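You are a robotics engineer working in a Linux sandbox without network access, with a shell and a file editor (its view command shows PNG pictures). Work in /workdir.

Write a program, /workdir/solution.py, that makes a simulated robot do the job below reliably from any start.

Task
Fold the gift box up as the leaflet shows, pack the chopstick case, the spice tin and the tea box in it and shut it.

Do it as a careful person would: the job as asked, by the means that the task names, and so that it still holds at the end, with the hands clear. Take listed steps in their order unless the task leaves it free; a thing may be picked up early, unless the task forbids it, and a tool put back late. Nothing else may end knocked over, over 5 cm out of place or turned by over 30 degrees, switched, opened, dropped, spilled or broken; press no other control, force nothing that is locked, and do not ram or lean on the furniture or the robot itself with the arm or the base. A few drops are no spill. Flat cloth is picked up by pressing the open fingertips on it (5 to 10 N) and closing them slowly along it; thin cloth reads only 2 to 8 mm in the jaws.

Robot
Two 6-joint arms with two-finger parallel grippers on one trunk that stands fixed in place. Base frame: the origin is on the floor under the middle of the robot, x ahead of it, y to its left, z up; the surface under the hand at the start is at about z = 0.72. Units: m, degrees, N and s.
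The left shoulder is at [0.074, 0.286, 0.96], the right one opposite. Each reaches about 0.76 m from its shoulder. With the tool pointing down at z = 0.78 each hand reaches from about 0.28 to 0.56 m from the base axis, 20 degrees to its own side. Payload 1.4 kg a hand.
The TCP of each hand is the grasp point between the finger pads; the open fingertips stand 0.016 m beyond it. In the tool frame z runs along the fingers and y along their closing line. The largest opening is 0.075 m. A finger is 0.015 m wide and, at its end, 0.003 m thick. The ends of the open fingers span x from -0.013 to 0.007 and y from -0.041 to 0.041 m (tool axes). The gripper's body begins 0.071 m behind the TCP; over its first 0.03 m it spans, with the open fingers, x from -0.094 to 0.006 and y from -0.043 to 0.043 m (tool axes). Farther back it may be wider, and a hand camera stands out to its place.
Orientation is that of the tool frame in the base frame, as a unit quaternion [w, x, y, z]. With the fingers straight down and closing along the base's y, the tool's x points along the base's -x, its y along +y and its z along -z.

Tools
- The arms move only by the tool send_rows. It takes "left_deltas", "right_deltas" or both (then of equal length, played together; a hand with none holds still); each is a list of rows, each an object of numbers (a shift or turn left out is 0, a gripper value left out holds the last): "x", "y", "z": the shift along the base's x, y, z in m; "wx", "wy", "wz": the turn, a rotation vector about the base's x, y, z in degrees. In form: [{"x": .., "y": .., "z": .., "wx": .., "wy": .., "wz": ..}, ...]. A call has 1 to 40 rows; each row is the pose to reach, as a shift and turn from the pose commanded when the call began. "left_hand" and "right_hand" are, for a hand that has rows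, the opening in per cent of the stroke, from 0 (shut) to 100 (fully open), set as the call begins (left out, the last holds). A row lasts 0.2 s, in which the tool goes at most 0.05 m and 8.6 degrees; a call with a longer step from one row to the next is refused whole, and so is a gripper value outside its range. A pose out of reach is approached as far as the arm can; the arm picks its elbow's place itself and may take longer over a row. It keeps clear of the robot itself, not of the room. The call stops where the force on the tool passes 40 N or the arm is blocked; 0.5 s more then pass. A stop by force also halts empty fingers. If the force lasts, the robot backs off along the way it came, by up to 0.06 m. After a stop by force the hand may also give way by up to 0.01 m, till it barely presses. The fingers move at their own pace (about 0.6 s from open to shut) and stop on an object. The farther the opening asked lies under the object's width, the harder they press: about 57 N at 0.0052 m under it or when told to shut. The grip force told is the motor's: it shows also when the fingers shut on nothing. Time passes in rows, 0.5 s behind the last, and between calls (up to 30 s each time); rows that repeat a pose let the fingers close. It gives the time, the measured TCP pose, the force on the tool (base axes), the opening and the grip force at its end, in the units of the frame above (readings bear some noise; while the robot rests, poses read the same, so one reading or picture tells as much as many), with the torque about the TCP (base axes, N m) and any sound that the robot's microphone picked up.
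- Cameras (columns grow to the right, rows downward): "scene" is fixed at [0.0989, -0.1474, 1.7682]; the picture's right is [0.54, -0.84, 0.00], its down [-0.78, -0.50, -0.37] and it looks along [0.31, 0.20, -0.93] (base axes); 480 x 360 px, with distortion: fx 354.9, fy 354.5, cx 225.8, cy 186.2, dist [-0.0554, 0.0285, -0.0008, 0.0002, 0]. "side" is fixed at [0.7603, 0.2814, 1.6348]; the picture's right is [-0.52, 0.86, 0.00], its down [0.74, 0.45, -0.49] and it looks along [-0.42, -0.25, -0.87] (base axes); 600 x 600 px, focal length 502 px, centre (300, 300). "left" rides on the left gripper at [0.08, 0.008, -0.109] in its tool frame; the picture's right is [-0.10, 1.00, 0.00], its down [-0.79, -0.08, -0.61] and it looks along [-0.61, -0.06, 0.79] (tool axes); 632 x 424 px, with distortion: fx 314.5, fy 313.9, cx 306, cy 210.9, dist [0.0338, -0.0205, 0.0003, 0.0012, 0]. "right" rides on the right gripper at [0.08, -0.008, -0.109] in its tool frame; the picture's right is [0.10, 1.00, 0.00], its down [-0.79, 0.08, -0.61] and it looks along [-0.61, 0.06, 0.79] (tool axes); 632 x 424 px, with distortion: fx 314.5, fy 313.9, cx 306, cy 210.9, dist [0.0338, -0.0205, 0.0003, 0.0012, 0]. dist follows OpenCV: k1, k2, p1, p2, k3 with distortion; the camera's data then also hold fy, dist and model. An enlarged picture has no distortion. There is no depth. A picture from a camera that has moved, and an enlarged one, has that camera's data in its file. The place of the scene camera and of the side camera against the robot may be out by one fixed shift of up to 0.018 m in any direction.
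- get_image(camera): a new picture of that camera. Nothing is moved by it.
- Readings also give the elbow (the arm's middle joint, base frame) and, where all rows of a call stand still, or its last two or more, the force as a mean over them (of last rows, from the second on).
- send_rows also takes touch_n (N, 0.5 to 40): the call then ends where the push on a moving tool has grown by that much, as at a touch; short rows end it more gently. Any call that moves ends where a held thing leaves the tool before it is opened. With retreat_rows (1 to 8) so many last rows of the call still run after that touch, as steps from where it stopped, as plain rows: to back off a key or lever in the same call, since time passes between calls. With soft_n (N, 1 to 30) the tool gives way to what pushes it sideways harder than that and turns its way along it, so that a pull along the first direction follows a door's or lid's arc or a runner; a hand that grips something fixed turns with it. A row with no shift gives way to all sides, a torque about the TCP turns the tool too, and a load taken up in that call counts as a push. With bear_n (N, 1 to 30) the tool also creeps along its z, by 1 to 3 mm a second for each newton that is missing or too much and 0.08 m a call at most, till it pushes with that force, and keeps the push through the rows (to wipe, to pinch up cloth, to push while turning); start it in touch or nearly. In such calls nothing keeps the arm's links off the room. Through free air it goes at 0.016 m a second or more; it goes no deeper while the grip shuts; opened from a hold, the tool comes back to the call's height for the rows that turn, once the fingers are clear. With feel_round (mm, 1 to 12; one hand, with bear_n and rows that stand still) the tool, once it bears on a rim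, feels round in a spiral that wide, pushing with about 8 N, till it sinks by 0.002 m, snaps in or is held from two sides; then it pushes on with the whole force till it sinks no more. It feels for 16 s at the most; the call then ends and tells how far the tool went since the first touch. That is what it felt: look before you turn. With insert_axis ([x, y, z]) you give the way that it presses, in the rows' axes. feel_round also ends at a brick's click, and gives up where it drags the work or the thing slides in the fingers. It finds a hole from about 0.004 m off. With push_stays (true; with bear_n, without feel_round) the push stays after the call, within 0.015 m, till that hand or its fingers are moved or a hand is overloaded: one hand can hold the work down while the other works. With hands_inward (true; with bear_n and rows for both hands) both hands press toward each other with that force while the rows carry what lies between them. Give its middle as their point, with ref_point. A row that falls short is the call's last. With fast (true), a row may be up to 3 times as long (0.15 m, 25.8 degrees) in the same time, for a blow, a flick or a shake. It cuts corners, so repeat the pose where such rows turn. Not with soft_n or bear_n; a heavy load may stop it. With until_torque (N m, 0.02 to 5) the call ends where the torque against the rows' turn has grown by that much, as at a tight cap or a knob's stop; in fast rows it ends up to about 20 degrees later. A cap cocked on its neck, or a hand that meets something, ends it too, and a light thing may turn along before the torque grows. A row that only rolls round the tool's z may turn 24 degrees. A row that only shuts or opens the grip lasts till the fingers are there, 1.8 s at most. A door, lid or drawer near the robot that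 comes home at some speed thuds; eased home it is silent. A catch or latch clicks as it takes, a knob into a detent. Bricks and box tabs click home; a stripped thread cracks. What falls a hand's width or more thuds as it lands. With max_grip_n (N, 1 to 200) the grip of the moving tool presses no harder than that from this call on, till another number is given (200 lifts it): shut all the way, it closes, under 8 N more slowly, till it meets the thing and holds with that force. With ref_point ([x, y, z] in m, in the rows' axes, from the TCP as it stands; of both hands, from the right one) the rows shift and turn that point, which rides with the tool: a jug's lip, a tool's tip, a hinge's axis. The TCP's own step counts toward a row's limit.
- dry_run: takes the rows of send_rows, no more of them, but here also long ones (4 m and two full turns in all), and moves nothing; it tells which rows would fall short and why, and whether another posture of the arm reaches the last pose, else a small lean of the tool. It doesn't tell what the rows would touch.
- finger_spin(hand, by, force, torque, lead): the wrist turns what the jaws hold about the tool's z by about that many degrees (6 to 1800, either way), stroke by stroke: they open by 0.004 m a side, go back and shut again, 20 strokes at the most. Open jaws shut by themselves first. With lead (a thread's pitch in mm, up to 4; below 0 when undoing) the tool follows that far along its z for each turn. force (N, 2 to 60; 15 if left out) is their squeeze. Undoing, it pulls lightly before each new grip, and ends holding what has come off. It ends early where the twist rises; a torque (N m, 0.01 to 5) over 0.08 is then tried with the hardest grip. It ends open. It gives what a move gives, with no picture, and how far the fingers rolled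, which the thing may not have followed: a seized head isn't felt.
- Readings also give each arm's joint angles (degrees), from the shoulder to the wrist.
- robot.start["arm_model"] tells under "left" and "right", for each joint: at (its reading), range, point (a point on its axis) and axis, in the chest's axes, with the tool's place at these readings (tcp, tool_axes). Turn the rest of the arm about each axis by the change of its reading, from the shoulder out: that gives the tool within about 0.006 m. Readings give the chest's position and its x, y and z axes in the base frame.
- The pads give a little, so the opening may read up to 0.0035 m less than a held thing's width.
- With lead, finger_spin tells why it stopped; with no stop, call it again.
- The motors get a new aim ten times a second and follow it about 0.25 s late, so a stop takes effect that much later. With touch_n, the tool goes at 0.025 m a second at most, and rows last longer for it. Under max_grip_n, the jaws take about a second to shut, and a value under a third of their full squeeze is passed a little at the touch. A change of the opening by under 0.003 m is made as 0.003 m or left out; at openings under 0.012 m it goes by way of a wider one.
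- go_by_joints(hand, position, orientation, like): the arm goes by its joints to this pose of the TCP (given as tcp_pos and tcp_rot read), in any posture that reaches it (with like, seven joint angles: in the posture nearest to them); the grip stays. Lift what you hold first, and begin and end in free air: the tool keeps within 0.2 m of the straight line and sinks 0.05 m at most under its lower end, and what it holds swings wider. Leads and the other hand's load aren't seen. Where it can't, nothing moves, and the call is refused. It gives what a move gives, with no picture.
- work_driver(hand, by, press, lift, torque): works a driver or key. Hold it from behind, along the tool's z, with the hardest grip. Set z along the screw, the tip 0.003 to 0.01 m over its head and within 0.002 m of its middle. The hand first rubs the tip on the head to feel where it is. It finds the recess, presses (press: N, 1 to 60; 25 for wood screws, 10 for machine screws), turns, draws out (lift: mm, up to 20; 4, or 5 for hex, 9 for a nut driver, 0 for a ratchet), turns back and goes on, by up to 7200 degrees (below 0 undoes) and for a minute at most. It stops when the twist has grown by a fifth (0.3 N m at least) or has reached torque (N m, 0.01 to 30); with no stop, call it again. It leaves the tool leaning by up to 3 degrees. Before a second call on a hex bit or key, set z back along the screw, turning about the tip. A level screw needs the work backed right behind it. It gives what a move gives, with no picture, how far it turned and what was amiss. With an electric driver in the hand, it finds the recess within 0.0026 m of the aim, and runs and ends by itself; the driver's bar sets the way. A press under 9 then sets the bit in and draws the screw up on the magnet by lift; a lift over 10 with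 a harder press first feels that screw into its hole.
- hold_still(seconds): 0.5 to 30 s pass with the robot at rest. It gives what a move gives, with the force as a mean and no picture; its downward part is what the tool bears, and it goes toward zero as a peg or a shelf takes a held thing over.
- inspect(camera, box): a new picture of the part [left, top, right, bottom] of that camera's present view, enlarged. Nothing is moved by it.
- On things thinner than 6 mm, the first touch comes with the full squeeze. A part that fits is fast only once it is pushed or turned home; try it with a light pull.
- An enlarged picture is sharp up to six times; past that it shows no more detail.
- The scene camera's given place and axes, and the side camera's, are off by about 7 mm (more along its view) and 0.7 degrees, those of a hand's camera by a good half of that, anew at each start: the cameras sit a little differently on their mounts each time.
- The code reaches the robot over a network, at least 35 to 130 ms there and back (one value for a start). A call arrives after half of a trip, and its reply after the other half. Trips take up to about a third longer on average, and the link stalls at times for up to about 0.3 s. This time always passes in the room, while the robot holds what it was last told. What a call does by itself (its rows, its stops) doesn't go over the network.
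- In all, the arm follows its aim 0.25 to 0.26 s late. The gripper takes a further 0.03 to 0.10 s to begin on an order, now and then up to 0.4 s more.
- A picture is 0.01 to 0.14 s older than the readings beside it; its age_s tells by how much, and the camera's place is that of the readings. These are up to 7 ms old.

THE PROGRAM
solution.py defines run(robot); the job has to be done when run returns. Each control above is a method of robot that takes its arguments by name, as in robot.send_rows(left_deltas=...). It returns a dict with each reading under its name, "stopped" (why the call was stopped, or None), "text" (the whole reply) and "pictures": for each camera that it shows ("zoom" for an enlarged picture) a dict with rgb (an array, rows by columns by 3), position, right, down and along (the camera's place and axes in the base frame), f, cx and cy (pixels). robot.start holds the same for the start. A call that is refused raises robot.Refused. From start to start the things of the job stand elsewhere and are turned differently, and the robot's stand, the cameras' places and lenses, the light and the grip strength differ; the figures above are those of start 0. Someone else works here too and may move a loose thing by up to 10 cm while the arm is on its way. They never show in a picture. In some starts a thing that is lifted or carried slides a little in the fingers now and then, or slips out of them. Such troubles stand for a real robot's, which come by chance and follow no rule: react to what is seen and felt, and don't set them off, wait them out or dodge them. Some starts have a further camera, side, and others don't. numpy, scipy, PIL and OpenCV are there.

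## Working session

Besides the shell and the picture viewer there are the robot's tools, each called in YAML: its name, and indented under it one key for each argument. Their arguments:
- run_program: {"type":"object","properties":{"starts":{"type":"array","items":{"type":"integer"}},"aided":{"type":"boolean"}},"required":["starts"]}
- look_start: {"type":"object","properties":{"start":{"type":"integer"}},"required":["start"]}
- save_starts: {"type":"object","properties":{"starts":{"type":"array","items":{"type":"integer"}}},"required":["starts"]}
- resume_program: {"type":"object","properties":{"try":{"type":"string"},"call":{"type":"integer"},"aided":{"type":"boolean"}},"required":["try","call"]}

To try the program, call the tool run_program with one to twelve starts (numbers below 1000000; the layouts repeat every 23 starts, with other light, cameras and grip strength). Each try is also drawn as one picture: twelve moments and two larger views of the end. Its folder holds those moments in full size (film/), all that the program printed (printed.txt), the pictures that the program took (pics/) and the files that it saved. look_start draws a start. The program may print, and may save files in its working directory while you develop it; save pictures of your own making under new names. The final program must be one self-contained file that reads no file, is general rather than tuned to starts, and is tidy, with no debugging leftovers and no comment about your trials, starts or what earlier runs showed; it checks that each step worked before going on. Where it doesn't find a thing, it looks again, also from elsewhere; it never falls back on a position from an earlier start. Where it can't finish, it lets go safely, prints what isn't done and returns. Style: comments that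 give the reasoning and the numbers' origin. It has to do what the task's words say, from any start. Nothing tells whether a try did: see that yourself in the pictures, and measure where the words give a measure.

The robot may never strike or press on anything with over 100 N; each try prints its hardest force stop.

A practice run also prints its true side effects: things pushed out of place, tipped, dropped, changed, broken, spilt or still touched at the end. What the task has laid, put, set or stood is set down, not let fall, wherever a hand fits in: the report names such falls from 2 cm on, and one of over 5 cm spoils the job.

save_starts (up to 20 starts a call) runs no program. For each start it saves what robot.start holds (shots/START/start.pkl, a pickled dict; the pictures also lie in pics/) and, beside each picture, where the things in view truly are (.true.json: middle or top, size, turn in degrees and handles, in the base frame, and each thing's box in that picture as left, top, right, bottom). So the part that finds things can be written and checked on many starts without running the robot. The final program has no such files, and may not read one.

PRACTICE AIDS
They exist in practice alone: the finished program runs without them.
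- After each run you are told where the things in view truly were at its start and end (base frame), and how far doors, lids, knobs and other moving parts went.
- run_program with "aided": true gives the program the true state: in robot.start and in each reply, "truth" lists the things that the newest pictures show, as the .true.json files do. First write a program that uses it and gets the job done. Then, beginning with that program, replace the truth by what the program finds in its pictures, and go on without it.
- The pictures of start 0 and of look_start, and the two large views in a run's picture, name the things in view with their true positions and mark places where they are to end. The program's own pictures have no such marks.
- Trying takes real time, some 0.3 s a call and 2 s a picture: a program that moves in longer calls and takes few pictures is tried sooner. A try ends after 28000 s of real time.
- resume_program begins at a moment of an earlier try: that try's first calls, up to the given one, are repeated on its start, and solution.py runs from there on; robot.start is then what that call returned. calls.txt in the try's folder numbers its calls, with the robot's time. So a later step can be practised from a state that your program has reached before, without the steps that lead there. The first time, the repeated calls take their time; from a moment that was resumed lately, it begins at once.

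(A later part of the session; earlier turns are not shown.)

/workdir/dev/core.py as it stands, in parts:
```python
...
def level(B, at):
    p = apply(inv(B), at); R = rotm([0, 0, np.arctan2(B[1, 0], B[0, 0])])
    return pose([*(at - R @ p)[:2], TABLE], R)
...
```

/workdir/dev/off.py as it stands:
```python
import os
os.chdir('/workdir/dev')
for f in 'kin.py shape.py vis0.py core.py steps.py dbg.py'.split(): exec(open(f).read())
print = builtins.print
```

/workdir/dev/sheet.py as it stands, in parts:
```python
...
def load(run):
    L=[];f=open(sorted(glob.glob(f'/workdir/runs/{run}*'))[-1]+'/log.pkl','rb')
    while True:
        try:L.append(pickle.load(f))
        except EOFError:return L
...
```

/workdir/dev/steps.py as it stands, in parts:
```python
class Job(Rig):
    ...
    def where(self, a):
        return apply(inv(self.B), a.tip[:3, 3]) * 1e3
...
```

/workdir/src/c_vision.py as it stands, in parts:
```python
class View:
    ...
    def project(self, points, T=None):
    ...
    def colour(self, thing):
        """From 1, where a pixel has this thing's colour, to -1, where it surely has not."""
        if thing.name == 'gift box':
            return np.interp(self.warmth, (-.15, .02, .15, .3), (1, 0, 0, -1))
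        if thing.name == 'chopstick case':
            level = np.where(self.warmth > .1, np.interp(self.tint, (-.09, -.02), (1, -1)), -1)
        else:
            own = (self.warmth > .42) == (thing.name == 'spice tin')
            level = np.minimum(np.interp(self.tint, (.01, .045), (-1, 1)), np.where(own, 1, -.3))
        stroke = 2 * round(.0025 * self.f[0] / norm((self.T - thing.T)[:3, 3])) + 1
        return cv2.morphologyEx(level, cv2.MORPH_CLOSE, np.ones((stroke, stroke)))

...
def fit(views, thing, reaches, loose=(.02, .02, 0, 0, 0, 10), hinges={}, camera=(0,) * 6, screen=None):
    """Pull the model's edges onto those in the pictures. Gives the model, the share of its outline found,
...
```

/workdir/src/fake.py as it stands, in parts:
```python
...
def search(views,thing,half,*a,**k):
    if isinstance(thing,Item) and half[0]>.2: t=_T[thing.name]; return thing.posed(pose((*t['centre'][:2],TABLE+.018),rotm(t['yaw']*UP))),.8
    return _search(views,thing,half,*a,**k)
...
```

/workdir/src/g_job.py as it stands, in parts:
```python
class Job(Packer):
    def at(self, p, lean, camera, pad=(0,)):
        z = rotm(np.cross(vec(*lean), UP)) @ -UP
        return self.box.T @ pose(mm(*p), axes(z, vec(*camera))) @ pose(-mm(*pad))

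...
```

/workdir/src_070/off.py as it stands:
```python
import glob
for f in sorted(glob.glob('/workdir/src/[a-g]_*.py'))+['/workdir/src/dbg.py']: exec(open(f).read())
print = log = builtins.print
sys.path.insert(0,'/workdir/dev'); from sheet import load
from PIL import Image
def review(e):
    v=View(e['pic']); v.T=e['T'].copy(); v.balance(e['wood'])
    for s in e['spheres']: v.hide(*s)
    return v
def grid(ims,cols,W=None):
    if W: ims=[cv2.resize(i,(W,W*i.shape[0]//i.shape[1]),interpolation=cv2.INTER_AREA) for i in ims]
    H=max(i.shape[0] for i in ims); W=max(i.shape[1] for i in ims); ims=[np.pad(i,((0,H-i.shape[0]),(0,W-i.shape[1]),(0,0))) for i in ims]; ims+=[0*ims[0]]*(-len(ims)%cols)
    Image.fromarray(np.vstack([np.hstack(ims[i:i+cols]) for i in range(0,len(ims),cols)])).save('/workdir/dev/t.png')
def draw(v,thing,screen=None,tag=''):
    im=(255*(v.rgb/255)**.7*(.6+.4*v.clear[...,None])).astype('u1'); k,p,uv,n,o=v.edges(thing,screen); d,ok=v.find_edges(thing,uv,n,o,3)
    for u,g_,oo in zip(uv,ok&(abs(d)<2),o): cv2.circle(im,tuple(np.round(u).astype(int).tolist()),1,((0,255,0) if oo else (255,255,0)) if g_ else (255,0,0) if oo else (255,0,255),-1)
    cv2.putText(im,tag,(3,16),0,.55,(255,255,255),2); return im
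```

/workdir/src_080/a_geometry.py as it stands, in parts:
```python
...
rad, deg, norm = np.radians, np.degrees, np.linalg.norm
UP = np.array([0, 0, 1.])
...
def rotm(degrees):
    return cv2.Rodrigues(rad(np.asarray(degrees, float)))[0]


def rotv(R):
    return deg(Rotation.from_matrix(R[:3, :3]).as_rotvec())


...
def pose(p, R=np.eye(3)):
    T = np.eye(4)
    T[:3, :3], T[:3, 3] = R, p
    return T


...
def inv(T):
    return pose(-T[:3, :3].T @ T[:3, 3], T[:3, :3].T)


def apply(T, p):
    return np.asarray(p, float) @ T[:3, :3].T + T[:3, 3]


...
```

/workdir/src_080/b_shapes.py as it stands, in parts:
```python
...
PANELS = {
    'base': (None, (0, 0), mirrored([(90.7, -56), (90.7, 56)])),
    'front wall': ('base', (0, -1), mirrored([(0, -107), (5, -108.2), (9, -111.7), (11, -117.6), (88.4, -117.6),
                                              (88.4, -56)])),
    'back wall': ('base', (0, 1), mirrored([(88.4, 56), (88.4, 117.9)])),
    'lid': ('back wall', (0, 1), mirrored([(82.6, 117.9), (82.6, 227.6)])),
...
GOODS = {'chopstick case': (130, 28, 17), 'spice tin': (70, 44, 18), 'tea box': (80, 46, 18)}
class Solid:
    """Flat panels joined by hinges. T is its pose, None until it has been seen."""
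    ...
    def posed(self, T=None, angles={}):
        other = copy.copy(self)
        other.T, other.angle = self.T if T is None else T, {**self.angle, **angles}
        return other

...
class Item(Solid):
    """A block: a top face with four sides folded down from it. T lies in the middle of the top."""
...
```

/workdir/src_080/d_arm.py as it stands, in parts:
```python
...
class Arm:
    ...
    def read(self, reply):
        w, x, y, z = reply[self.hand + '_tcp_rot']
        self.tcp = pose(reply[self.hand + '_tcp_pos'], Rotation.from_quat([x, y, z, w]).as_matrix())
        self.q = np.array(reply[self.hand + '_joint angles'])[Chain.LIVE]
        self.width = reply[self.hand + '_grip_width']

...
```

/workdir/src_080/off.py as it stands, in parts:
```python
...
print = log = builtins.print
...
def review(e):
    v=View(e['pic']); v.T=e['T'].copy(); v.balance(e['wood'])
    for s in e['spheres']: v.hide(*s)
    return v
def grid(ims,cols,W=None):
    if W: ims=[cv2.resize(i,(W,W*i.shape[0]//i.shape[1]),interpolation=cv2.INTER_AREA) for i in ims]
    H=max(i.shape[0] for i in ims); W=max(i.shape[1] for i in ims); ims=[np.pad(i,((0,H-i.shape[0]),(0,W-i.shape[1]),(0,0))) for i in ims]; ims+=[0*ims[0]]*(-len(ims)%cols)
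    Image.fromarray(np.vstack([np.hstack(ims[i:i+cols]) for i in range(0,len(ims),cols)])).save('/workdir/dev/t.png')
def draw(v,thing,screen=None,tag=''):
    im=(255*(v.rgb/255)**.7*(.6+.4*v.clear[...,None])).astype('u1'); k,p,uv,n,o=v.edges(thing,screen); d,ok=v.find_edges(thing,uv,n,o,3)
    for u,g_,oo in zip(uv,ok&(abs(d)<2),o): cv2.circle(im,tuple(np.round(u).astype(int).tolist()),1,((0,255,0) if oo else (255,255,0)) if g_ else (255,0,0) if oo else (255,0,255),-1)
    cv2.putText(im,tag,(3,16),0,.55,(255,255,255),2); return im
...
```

View /workdir/dev/t.png

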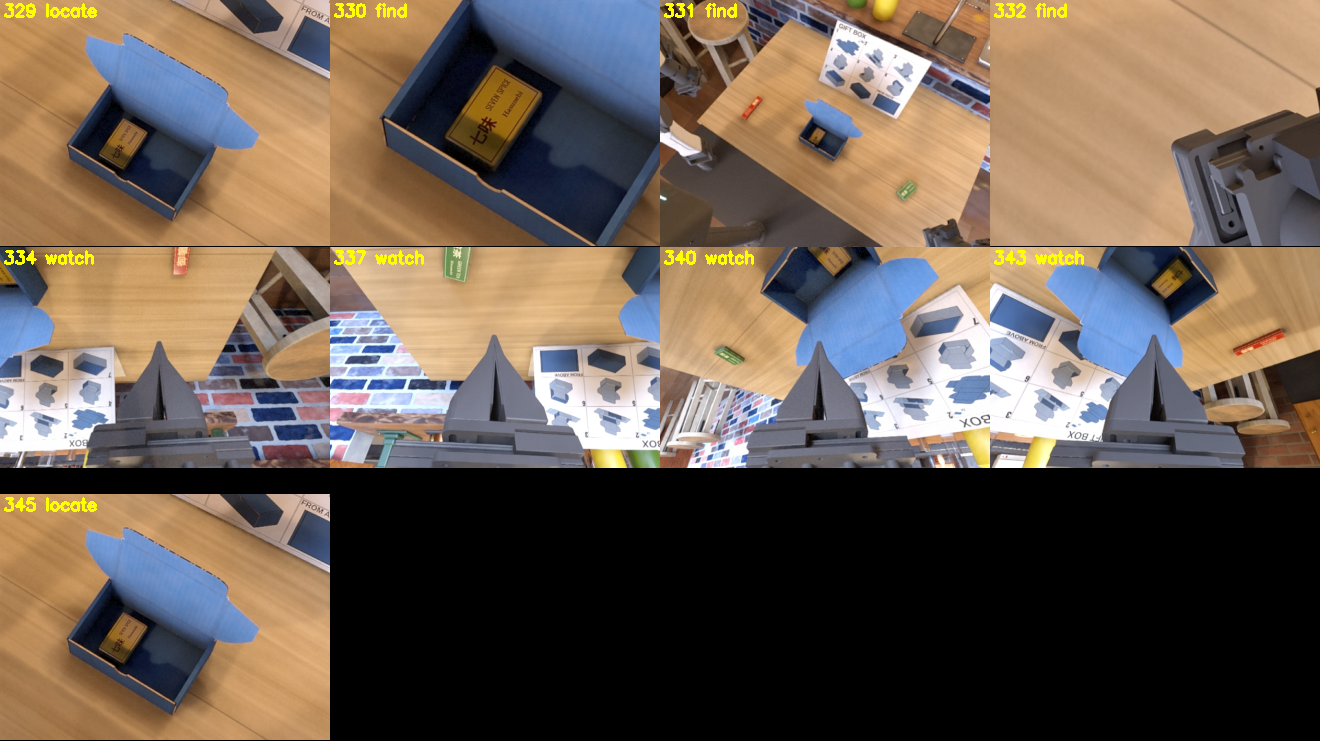

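```bash
cd /workdir && cat > src/t9.py <<'E'
exec(open('/workdir/src/off.py').read())
ims=[]
for st,n in (0,330),(2,None),(15,None),(14,292),(3,325):
    L=[e for e in load('085_start%d/'%st) if e['tag']=='find' and e['items']['spice tin'] is not None and norm((inv(e['box'][0])@e['items']['spice tin'])[:2,3])<.06 and e['box'][1]['left inner wall']>80]
    e=L[0]; v=review(e); it=Item('spice tin').posed(e['items']['spice tin'])
    P=apply(it.T,np.array([(x,0,0) for x in np.linspace(-.028,.028,7)])+(0,.012,0)); u=v.project(P)
    print(st,e['n'],'tint',(v.at(v.tint,u)*100).round(1),'warm',(v.at(v.warmth,u)*100).round(),'red',(v.at(v.red,u)*100).round())
    ims+=[draw(v,it),np.dstack([np.clip(128+v.tint*1500,0,255)]*3).astype('u1'),np.dstack([np.clip(128+v.warmth*150,0,255)]*3).astype('u1')]
grid(ims,6,220)
E
python3 src/t9.py
```

```text
Traceback (most recent call last):
  File "/workdir/src/t9.py", line 4, in <module>
    L=[e for e in load('085_start%d/'%st) if e['tag']=='find' and e['items']['spice tin'] is not None and norm((inv(e['box'][0])@e['items']['spice tin'])[:2,3])<.06 and e['box'][1]['left inner wall']>80]
                  ~~~~^^^^^^^^^^^^^^^^^^^
  File "/workdir/dev/sheet.py", line 5, in load
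    L=[];f=open(sorted(glob.glob(f'/workdir/runs/{run}*'))[-1]+'/log.pkl','rb')
           ~~~~^^^^^^^^^^^^^^^^^^^^^^^^^^^^^^^^^^^^^^^^^^^^^^^^^^^^^^^^^^^^^^^^
NotADirectoryError: [Errno 20] Not a directory: '/workdir/runs/085_start0/solution.py/log.pkl'
```

View /workdir/dev/t.png

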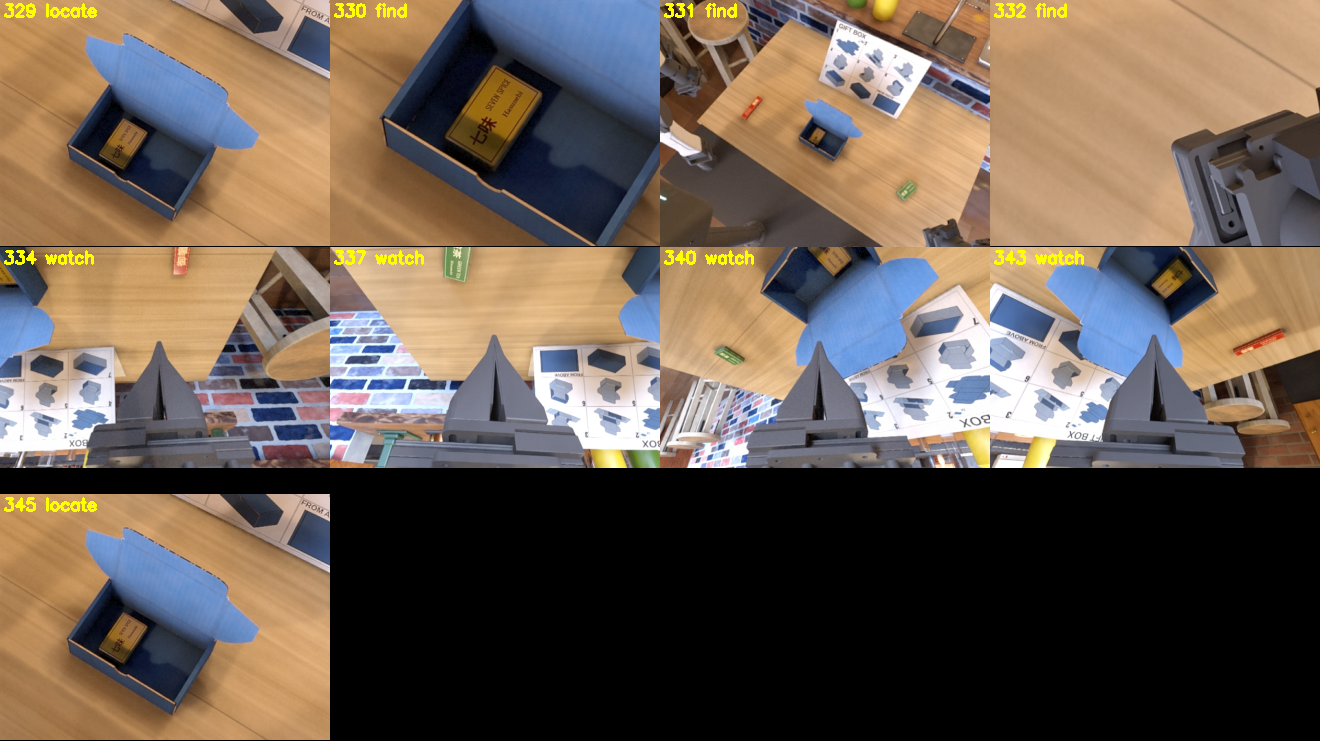

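```bash
cd /workdir && sed -i "s#f=open(sorted(glob.glob(f'/workdir/runs/{run}\*'))\[-1\]#f=open(sorted(glob.glob(f'/workdir/runs/{run}') or glob.glob(f'/workdir/runs/{run}*'))[-1]#" dev/sheet.py && sed -i "s#085_start%d/#085_start%d#" src/t9.py && python3 src/t9.py
```

```text
0 330 tint [3.8 4.7 4.2 4.9 4.8 4.1 3.5] warm [65. 65. 82. 87. 86. 85. 82.] red [31. 27. 60. 64. 63. 61. 55.]
2 291 tint [5.4 5.3 4.7 4.5 3.7 3.2 3.1] warm [75. 78. 83. 85. 83. 80. 77.] red [27. 29. 46. 48. 47. 45. 40.]
15 307 tint [4.9 4.  3.7 3.9 4.9 3.7 4.1] warm [74. 75. 80. 84. 85. 85. 83.] red [30. 32. 46. 52. 48. 47. 41.]
14 292 tint [4.4 4.3 4.1 5.  4.6 4.5 3.9] warm [69. 72. 81. 85. 83. 82. 78.] red [31. 34. 55. 52. 50. 48. 44.]
3 325 tint [3.3 3.  4.9 4.5 5.1 4.7 3.8] warm [69. 69. 82. 83. 88. 88. 83.] red [29. 30. 62. 62. 58. 56. 51.]
```

View /workdir/dev/t.png

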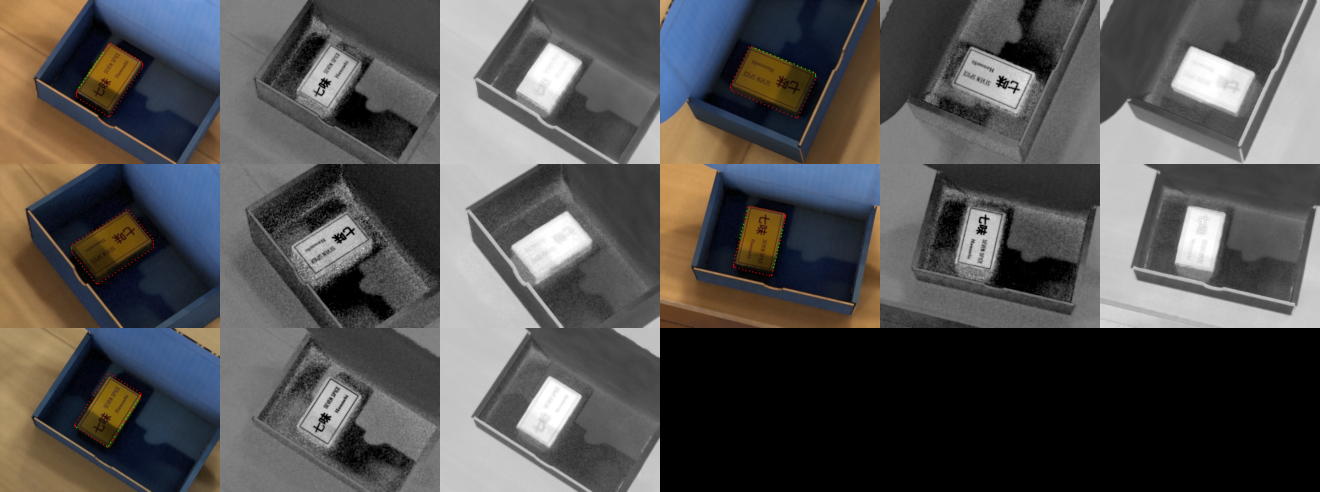

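```bash
cd /workdir && cat > src/t9.py <<'E'
exec(open('/workdir/src/off.py').read())
import multiprocessing as mp
def job(st):
    out=[]
    for e in load('085_start%d'%st):
        if e['tag']!='find' or e['cam']!='scene' or e['pic'].get('dist') is not None and np.any(e['pic']['dist']): continue
        v=review(e); c=[(norm(v.project(T[:3,3])-v.size/2),n) for n,T in e['items'].items() if T is not None]
        if not c or min(c)[0]>60: continue
        n=min(c)[1]; box=Solid('gift box',PANELS,1.6,0.).posed(*e['box']); it=Item(n).posed(e['items'][n])
        gs,sc=search([v],it,(.05,.05),range(-90,90,6),.002); s=fit([v],gs,(12,8,4,3),screen=box); t=e['truth'].get(n)
        if not t or e['align'] is None: continue
        E=inv(e['align']@pose(t['centre'],rotm(t['yaw']*UP)))@s.T
        out.append((n,norm((inv(box.T)@it.T)[:2,3])<.06,sc,s.points,s.share,norm(E[:2,3])*1e3,abs((rotv(E)[2]+90)%180-90)))
    return out
R=sum(mp.Pool(6).map(job,[0,1,2,3,6,10,11,12,13,14,15,16]),[])
for n in GOODS:
    for ins in 0,1:
        A=np.array([r[2:] for r in R if r[0]==n and r[1]==ins]); print(n,ins,len(A),'min',(A[:,:3].min(0)*(100,1,100)).round(),'max',A[:,3:].max(0))
E
python3 src/t9.py
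cat > /tmp/e.py <<'E'
import sys; sys.path.insert(0,'/workdir/src'); from ed import *
sub('c',"""np.where(own, 1, -.3))
""","""np.where(own, 1, -.3))
            level[self.warmth < (.15 if thing.name == 'spice tin' else -.1)] = -1
""")
E
python3 /tmp/e.py; python3 src/t9.py; nproc
```

```text
chopstick case 0 73 min [0. 0. 0.] max [43.8 53.7]
chopstick case 1 4 min [68. 59. 69.] max [1.7 0.5]
spice tin 0 70 min [-0.  0.  0.] max [35.8 89.6]
spice tin 1 17 min [11.  5.  8.] max [ 5.8 12.6]
tea box 0 66 min [-11.   0.   0.] max [54.8 89.7]
tea box 1 4 min [73. 37. 52.] max [3.9 1.2]
chopstick case 0 73 min [0. 0. 0.] max [43.8 53.7]
chopstick case 1 4 min [68. 59. 69.] max [1.7 0.5]
spice tin 0 70 min [-0.  0.  0.] max [39.1 89.6]
spice tin 1 17 min [ 7.  9. 14.] max [ 5.2 11.5]
tea box 0 66 min [-11.   0.   0.] max [54.8 89.7]
tea box 1 4 min [-26.  10.  14.] max [ 5.1 10.4]
2
```

```bash
cd /workdir && R=085 S=10 FROM="CHECKPOINT sides" TO="CHECKPOINT pack" src/l locate; cat src/d_arm.py | sed -n 1,145p
```

```text
== 085_start10
CHECKPOINT sides 365 t=809 12:07:24
#376 taken R [453 -16 29] e[0 0 1] w44
#378 over R [-29 -5 76] e[2 -6 -7] w44
#381 put R [-33 -1 5] e[-2 -1 1] w52
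packed [-32.4 6.1 20. ]
#395 taken R [452 97 27] e[-1 -2 -1] w45
#397 over R [33 -4 75] e[2 -4 -8] w45
#400 put R [30 1 4] e[-1 0 0] w54
packed [32.1 4.2 20. ]
pack: the left hand cannot reach
pack: the left hand cannot reach
#431 taken L [-370 150 28] e[0 0 -1] w28
#433 over L [-4 5 82] e[-2 -3 -3] w28
#436 put L [-2 8 26] e[1 0 0] w36
packed [9.5 6.5 37. ]
CHECKPOINT pack 440 t=944 12:10:21
class Chain:
    """Kinematics of one arm. Of the seven joints listed, the third is fixed."""
    LIVE = [0, 1, 3, 4, 5, 6]

    def __init__(self, start, hand):
        model, chest = start['arm_model'][hand], np.array(start['chest position'])
        self.at, self.range, self.point, self.axis = (
            np.array(model[key], float)[self.LIVE] for key in ('at', 'range', 'point', 'axis'))
        self.point, self.axis = self.point + chest, unit(self.axis)
        self.range[2, 0] = 18
        x, _, z = np.array(model['tool_axes'])
        self.tool = pose(model['tcp'] + chest, axes(z, x))

    def links(self, q):
        """The TCP's pose, and a point on and the direction of each joint's axis."""
        T, points, directions = np.eye(4), [], []
        for point, axis, angle in zip(self.point, self.axis, q - self.at):
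            points.append(apply(T, point))
            directions.append(T[:3, :3] @ axis)
            T = T @ turn(point, axis, angle)
        return T @ self.tool, np.array(points), np.array(directions)

    def jacobian(self, q):
        T, points, directions = self.links(q)
        return T, np.vstack([np.cross(directions, T[:3, 3] - points).T, directions.T])

    def solve(self, goal, q, zero):
        """Damped least squares; a radian counts as 0.2 m. Gives the joints and what is left to go."""
        scale, (low, high) = np.array([1, 1, 1, .2, .2, .2]), self.range.T + zero
        for _ in range(40):
            T, J = self.jacobian(q)
            error = np.r_[(goal - T)[:3, 3], rad(rotv(goal @ inv(T)))] * scale
            if norm(error) < 2e-4:
                break
            J = J * scale[:, None]
            for _ in range(2):
                step = deg(J.T @ np.linalg.solve(J @ J.T + 1e-4 * np.eye(6), error))
                J = J * np.where(step > 0, q < high, q > low)
            if abs(step).max() < .005:
                break
            q = np.clip(q + step * min(1, 25 / abs(step).max()), low, high)
        return q, norm(error)


TIP = pose(.016 * UP)
STIFF = rad([80, 80, 80, 15, 10, 10])
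RUB = np.array([.4, .62, .62, .8, .8, 1])
RUB_LOAD = np.array([0, .09, .08, .3, 1.1, 0])
SAG = np.array([0, -.2, -.12, -.08, 0, 0])
FLEX = np.array([0, .065, .03, .45, .9, 0])
LASH = np.array([.18, .09, .03, .05, .1, .11])
SWEEP = np.array([1, 1, .8, .6, .5, .75])


class Arm:
    GUESS = np.array([0.] * 6 + [0, 0, 0, 0, -.9, 0] + [0] * 6)
    SPREAD = np.array([1, 1, 1, 4, 3, 3] + [20, 20, 15, .4, .4, 1] + [3, 3, 4, .4, .4, .4])

    def __init__(self, start, s):
        self.s, self.hand = s, SIDE[s]
        self.chain = Chain(start, self.hand)
        self.cal, self.sights = self.GUESS.copy(), []
        self.way, self.force = np.zeros(6), np.zeros(6)
        self.read(start)
        self.sent, self.goal = self.tcp, self.q
        self.mount = inv(self.tcp @ TIP) @ View(start['pictures'][self.hand]).T
        self.park = pose((.25, -.5 * s, .93), axes((.2, .25 * s, -1), vec(-.8, -s)))
        self.load = self.source = None

    def read(self, reply):
        w, x, y, z = reply[self.hand + '_tcp_rot']
        self.tcp = pose(reply[self.hand + '_tcp_pos'], Rotation.from_quat([x, y, z, w]).as_matrix())
        self.q = np.array(reply[self.hand + '_joint angles'])[Chain.LIVE]
        self.width = reply[self.hand + '_grip_width']

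    def weight(self, q):
        """Gravity's torque on each joint."""
        T, P, A = self.chain.links(q)
        centres = np.array([P[0], (P[1] + P[2]) / 2, (P[2] + P[3]) / 2, P[4], P[5], apply(T, mm(-35, 0, -85))])
        masses = np.array([0, 1.3, .9, .45, .35, .6])
        lever = np.array([masses[j:] @ (centres[j:] - P[j]) for j in range(6)])
        return 9.81 * (lever[:, 0] * A[:, 1] - lever[:, 1] * A[:, 0])

    @property
    def base(self):
        return pose(self.cal[6:9] / 1e3) @ turn(self.chain.point[0], self.cal[9:12], 1)

    @property
    def eye(self):
        return self.mount @ pose(self.cal[12:15] / 1e3, rotm(self.cal[15:]))

    def tip_at(self, q, way=0):
        return self.base @ self.chain.links(q + self.cal[:6] + FLEX * self.weight(q) - LASH * way)[0] @ TIP

    @property
    def tip(self):
        return self.tip_at(self.q, self.way)

    @property
    def wanted(self):
        return self.tip_at(self.goal)

    def outward(self, point):
        """The level line from the arm's base to a point."""
        return (point - apply(self.base, self.chain.point[0])) * (1, 1, 0)

    def solve(self, T, near=(35, 45, 80, 50, 90, 0)):
        zero = self.cal[:6]
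        q, error = self.chain.solve(inv(self.base) @ T @ inv(TIP), near + zero, zero)
        return q - zero - FLEX * self.weight(q), error

    def room(self, T):
        """Degrees to the nearest joint limit at this pose; -1 if it is out of reach."""
        q, error = self.solve(T)
        return -1 if error > 1e-3 else min((q - self.chain.range[:, 0]).min(), (self.chain.range[:, 1] - q).min())

    def spheres(self, q, width):
        """Centres and radii of spheres that cover the arm; the first twelve are the fingers."""
        T, P, A = self.chain.links(q + self.cal[:6])
        w = width * 500
        jaw = [(-2, w + 1, -7, 8), (-9, w + 2, -24, 14), (-8, w + 6, -48, 15), (-36, w + 6, -50, 16),
               (-55, w + 8, -66, 18), (-12, w + 8, -68, 18)] + [(x, 25 + w / 2, -88, 22) for x in (-14, -44, -74)]
        hand = np.array([(x, s * y, z, r) for x, y, z, r in jaw for s in (-1, 1)]
                        + [(-14, 0, -88, 22), (-44, 0, -120, 32), (-44, 0, -160, 34), (85, 0, -132, 26)]
                        + [(x, 0, -138, 14) for x in (5, 30, 55)]) / 1e3
        motor = A[4] * np.sign(A[4] @ np.cross(P[4] - P[3], np.cross(UP, P[3] - P[0])))
        links = np.vstack([np.linspace(P[4] + .06 * motor, P[4], 3), (P[3] + P[4]) / 2,
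                           np.linspace(P[3], P[2], 6), np.linspace(P[2], P[1], 6)[1:4]])
        return (np.vstack([apply(self.base @ T @ TIP, hand[:, :3]), apply(self.base, links)]),
                np.r_[hand[:, 3], [.04] * len(links)])

    def calibrate(self):
        """Fit the arm's errors to its sights of the blank. Gives each sight's misfit in standard deviations."""
        def misfit(cal):
            self.cal = cal
            errors, base, eye = [(cal - self.GUESS) / self.SPREAD], self.base, TIP @ self.eye
            for q, T, weights in self.sights:
                E = inv(T) @ base @ self.chain.links(q + cal[:6])[0] @ eye
                e = weights @ np.r_[E[:3, 3], rotv(E)]
                errors.append(e / (1 + e @ e / 30) ** .25)
            return np.concatenate(errors)
        best = least_squares(misfit, self.cal, method='lm', xtol=1e-4, ftol=1e-4).x
        return norm(misfit(best)[18:].reshape(-1, 6), axis=1)
```

```bash
cd /workdir && cat > src/t10.py <<'E'
exec(open('/workdir/src/off.py').read())
if not os.path.exists('/tmp/inbox.pkl'):
    A=[]
    for st,n,name in (0,330,1),(2,291,1),(15,307,1),(14,292,1),(3,325,1),(10,385,1),(10,404,2),(12,331,2),(14,318,2),(3,344,2),(10,440,0),(3,378,0):
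        A+=[(st,e,list(GOODS)[name]) for e in load('085_start%d'%st) if e['n']==n]
    pickle.dump(A,open('/tmp/inbox.pkl','wb'))
ims=[]
for st,e,n in pickle.load(open('/tmp/inbox.pkl','rb')):
    v=review(e); it=Item(n).posed(e['items'][n]); box=Solid('gift box',PANELS,1.6,0.).posed(*e['box'])
    gs,sc=search([v],it,(.05,.05),range(-90,90,6),.002); s=fit([v],gs,(12,8,4,3),screen=box)
    u=v.project(apply(it.T,np.array([(x,0,0) for x in np.linspace(-.028,.028,5)])+(0,.012,0)))
    print(st,n,'%.2f %d %.2f'%(sc,s.points,s.share),'warm',(v.at(v.warmth,u)*100).round())
    ims+=[draw(v,s,box)[60:300,100:380],np.dstack([128+v.colour(it)*127]*3).astype('u1')[60:300,100:380]]
grid(ims,8,170)
E
python3 src/t10.py
```

```text
0 spice tin 0.21 12 0.18 warm [65. 69. 87. 86. 82.]
2 spice tin 0.30 12 0.18 warm [75. 75. 85. 83. 77.]
15 spice tin 0.07 9 0.14 warm [74. 76. 84. 88. 83.]
14 spice tin 0.36 27 0.40 warm [69. 78. 85. 81. 78.]
3 spice tin 0.32 35 0.51 warm [69. 76. 83. 87. 83.]
10 spice tin 0.69 46 0.72 warm [70. 69. 78. 76. 69.]
10 tea box -0.26 18 0.26 warm [-22. -14. -17. -14. -23.]
12 tea box 0.22 10 0.14 warm [-23.  -9.  -8.  -6. -15.]
14 tea box 0.68 52 0.74 warm [11. 23. 17.  6.  4.]
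3 tea box 0.78 49 0.70 warm [ 8. 21. 20. 22. 13.]
10 chopstick case 0.75 59 0.69 warm [ 25.  17. -41. -13. -27.]
3 chopstick case 0.80 71 0.83 warm [39. 43. 21.  7.  3.]
```

View /workdir/dev/t.png

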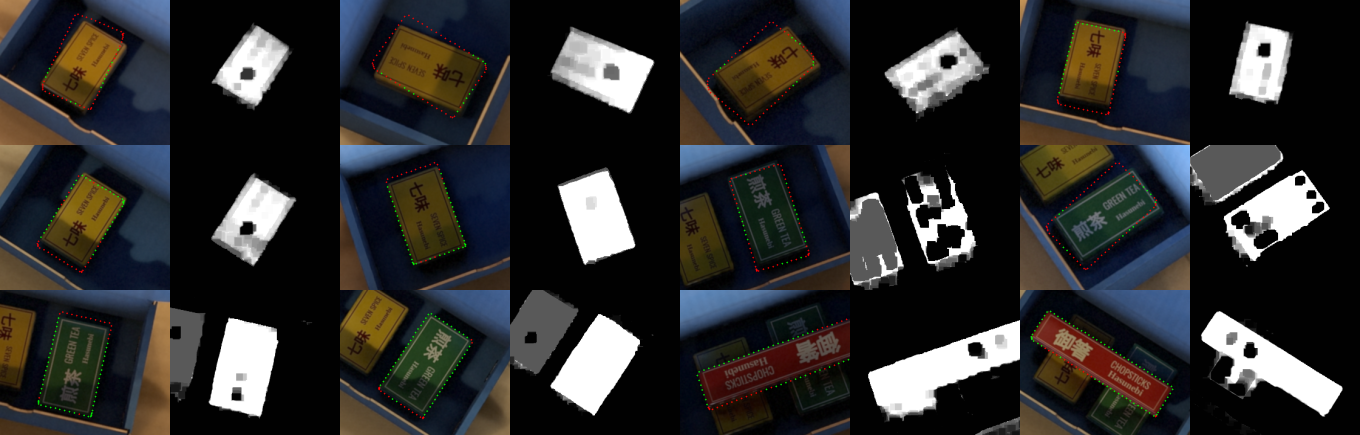

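```bash
cd /workdir && cat > /tmp/e.py <<'E'
import sys; sys.path.insert(0,'/workdir/src'); from ed import *
sub('c',"""            own = (self.warmth > .42) == (thing.name == 'spice tin')
            level = np.minimum(np.interp(self.tint, (.01, .045), (-1, 1)), np.where(own, 1, -.3))
            level[self.warmth < (.15 if thing.name == 'spice tin' else -.1)] = -1
""","""            own = (-1, -.3, -.3, 1) if thing.name == 'spice tin' else (1, 1, 1, -.3)
            level = np.minimum(np.interp(self.tint, (.01, .045), (-1, 1)),
                               np.interp(self.warmth, (.1, .15, .415, .425), own))
""")
sub('t10',"it=Item(n).posed(e['items'][n]);","it=Item(n); it=it.posed(e['items'][n],dict.fromkeys(it.panels,-150));")
E
python3 /tmp/e.py; python3 src/t10.py; grep -n "cannot reach" -B4 runs/085_start10/out.txt | cut -c1-150
```

```text
0 spice tin 0.33 18 0.34 warm [65. 69. 87. 86. 82.]
2 spice tin 0.41 27 0.55 warm [75. 75. 85. 83. 77.]
15 spice tin 0.24 23 0.41 warm [74. 76. 84. 88. 83.]
14 spice tin 0.44 37 0.69 warm [69. 78. 85. 81. 78.]
3 spice tin 0.40 39 0.72 warm [69. 76. 83. 87. 83.]
10 spice tin 0.75 38 0.72 warm [70. 69. 78. 76. 69.]
10 tea box 0.81 52 0.87 warm [-22. -14. -17. -14. -23.]
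12 tea box 0.87 44 0.79 warm [-23.  -9.  -8.  -6. -15.]
14 tea box 0.79 54 0.90 warm [11. 23. 17.  6.  4.]
3 tea box 0.89 58 0.97 warm [ 8. 21. 20. 22. 13.]
10 chopstick case 0.81 52 0.70 warm [ 25.  17. -41. -13. -27.]
3 chopstick case 0.85 46 0.61 warm [39. 43. 21.  7.  3.]
161-#404 spot tea box 0.77 44 0.69 [1. -1. -1.]
162-packed [32.1 4.2 20. ]
163-#405 spot chopstick case 0.75 82 0.94 [-4. 3. -0.]
164-#408 spot chopstick case 0.73 74 0.54 [-14. -5. -0.]
165:pack: the left hand cannot reach
166-#413 locate 268 0.84 err [-1.3 0.6 -1. ]
167-#414 spot chopstick case 0.70 82 0.94 [-3. 3. -0.]
168-#417 spot chopstick case 0.72 73 0.53 [-15. -6. -1.]
169:pack: the left hand cannot reach
```

```bash
cd /workdir && for d in runs/08[05]_start* runs/076_start17; do grep -E "spot|taken|^packed" $d/out.txt | grep -B4 "^packed" | grep -v "^--" | awk -v d=${d#runs/} '/spot/{sub(/.*spot /,""); s=s" | "$0} /taken/{s=s" | "$3$4" "$5} /^packed/{print d, s, $0; s=""}' | sed -E 's/(chopstick|spice|tea) (case|tin|box)/\2/g' | cut -c1-190; done | grep case
```

```text
080_start5  | case 0.74 72 0.84 [-3. -1. -0.] | case 0.92 123 0.80 [-3. -0. -1.] | L[-369 37 | case 0.78 42 0.49 [-0. -1. 0.] packed [0.1 5.8 37. ]
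080_start7  | case 0.68 76 0.86 [0. 1. 1.] | case 0.82 84 0.56 [-1. -4. 0.] | L[-371 74 | case 0.76 62 0.70 [-0. -0. 0.] packed [2.3 5.9 37. ]
080_start9  | case 0.68 82 0.94 [-1. 1. 1.] | case 1.24 145 0.92 [-1. 0. -0.] | L[-407 -69 | case 0.67 70 0.79 [-0. 1. 0.] packed [-2.6 8.4 37. ]
085_start10  | case 0.70 82 0.94 [-3. 3. -0.] | case 0.74 71 0.51 [-14. -5. -0.] | L[-370 150 | case 0.75 59 0.69 [1. -1. -1.] packed [9.5 6.5 37. ]
085_start12  | case 0.70 77 0.88 [0. 2. 1.] | case 0.81 61 0.41 [-2. -3. 0.] | L[-373 136 | case 0.68 64 0.73 [-0. 1. -0.] packed [5.8 7.5 37. ]
085_start14  | case 0.68 77 0.89 [2. 0. 0.] | case 0.96 112 0.74 [2. 2. -0.] | L[-452 105 | case 0.75 79 0.92 [0. 1. -0.] packed [-3.4 4.7 37. ]
085_start3  | case 0.75 83 0.95 [-2. 0. 0.] | case 0.78 80 0.56 [-2. 2. -0.] | L[-375 132 | case 0.80 71 0.83 [1. 2. -0.] packed [-4.6 8. 37. ]
076_start17  | case 0.64 51 0.59 [-3. -1. -0.] | case 0.59 75 0.58 [-3. 2. -0.] | L[-370 -43 | case 0.63 54 0.63 [-1. -1. 0.] packed [2.7 8.2 37. ]
```

```bash
cd /workdir && cat > src/t11.py <<'E'
exec(open('/workdir/src/off.py').read())
ims=[]
for st in 10,12,3:
    L=load('085_start%d'%st); i=[i for i,e in enumerate(L) if e.get('cam')=='left' and e['tag'] in('find','<listcomp>')][-1]; e=L[i-1]
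    V=[review(x) for x in L[i-1:i+1]]; it=Item('chopstick case').posed(e['items']['chopstick case']); t=e['truth']['chopstick case']; TT=e['align']@pose(t['centre'],rotm(t['yaw']*UP))
    for vs in V[:1],V[1:],V:
        s=fit(vs,search(vs,it,(.05,.05),range(-90,90,6),.002)[0],(12,8,4,3)); print(st,len(vs),s.points,round(s.share,2),(inv(TT)@s.T)[:2,3]*1e3,s.T[:2,3]*1e3)
    ims+=[draw(v,s) for v in V]
grid(ims,4,330)
E
python3 src/t11.py
```

```text
10 1 46 0.81 [-4.1  3.5] [543.9 361.5]
10 1 71 0.84 [-13.7  -4.9] [553.3 370.1]
10 2 71 0.51 [-13.7  -4.9] [553.3 370.1]
12 1 62 0.86 [0.3 1.9] [547.  362.6]
12 1 71 0.92 [-7.8 -3.2] [555.1 367.8]
12 2 61 0.41 [-2.1 -3.1] [549.4 367.6]
3 1 54 0.95 [-1.7  0.1] [531.8 381. ]
3 1 67 0.78 [-3.2  1.7] [530.3 382.6]
3 2 80 0.56 [-1.8  1.7] [531.7 382.7]
```

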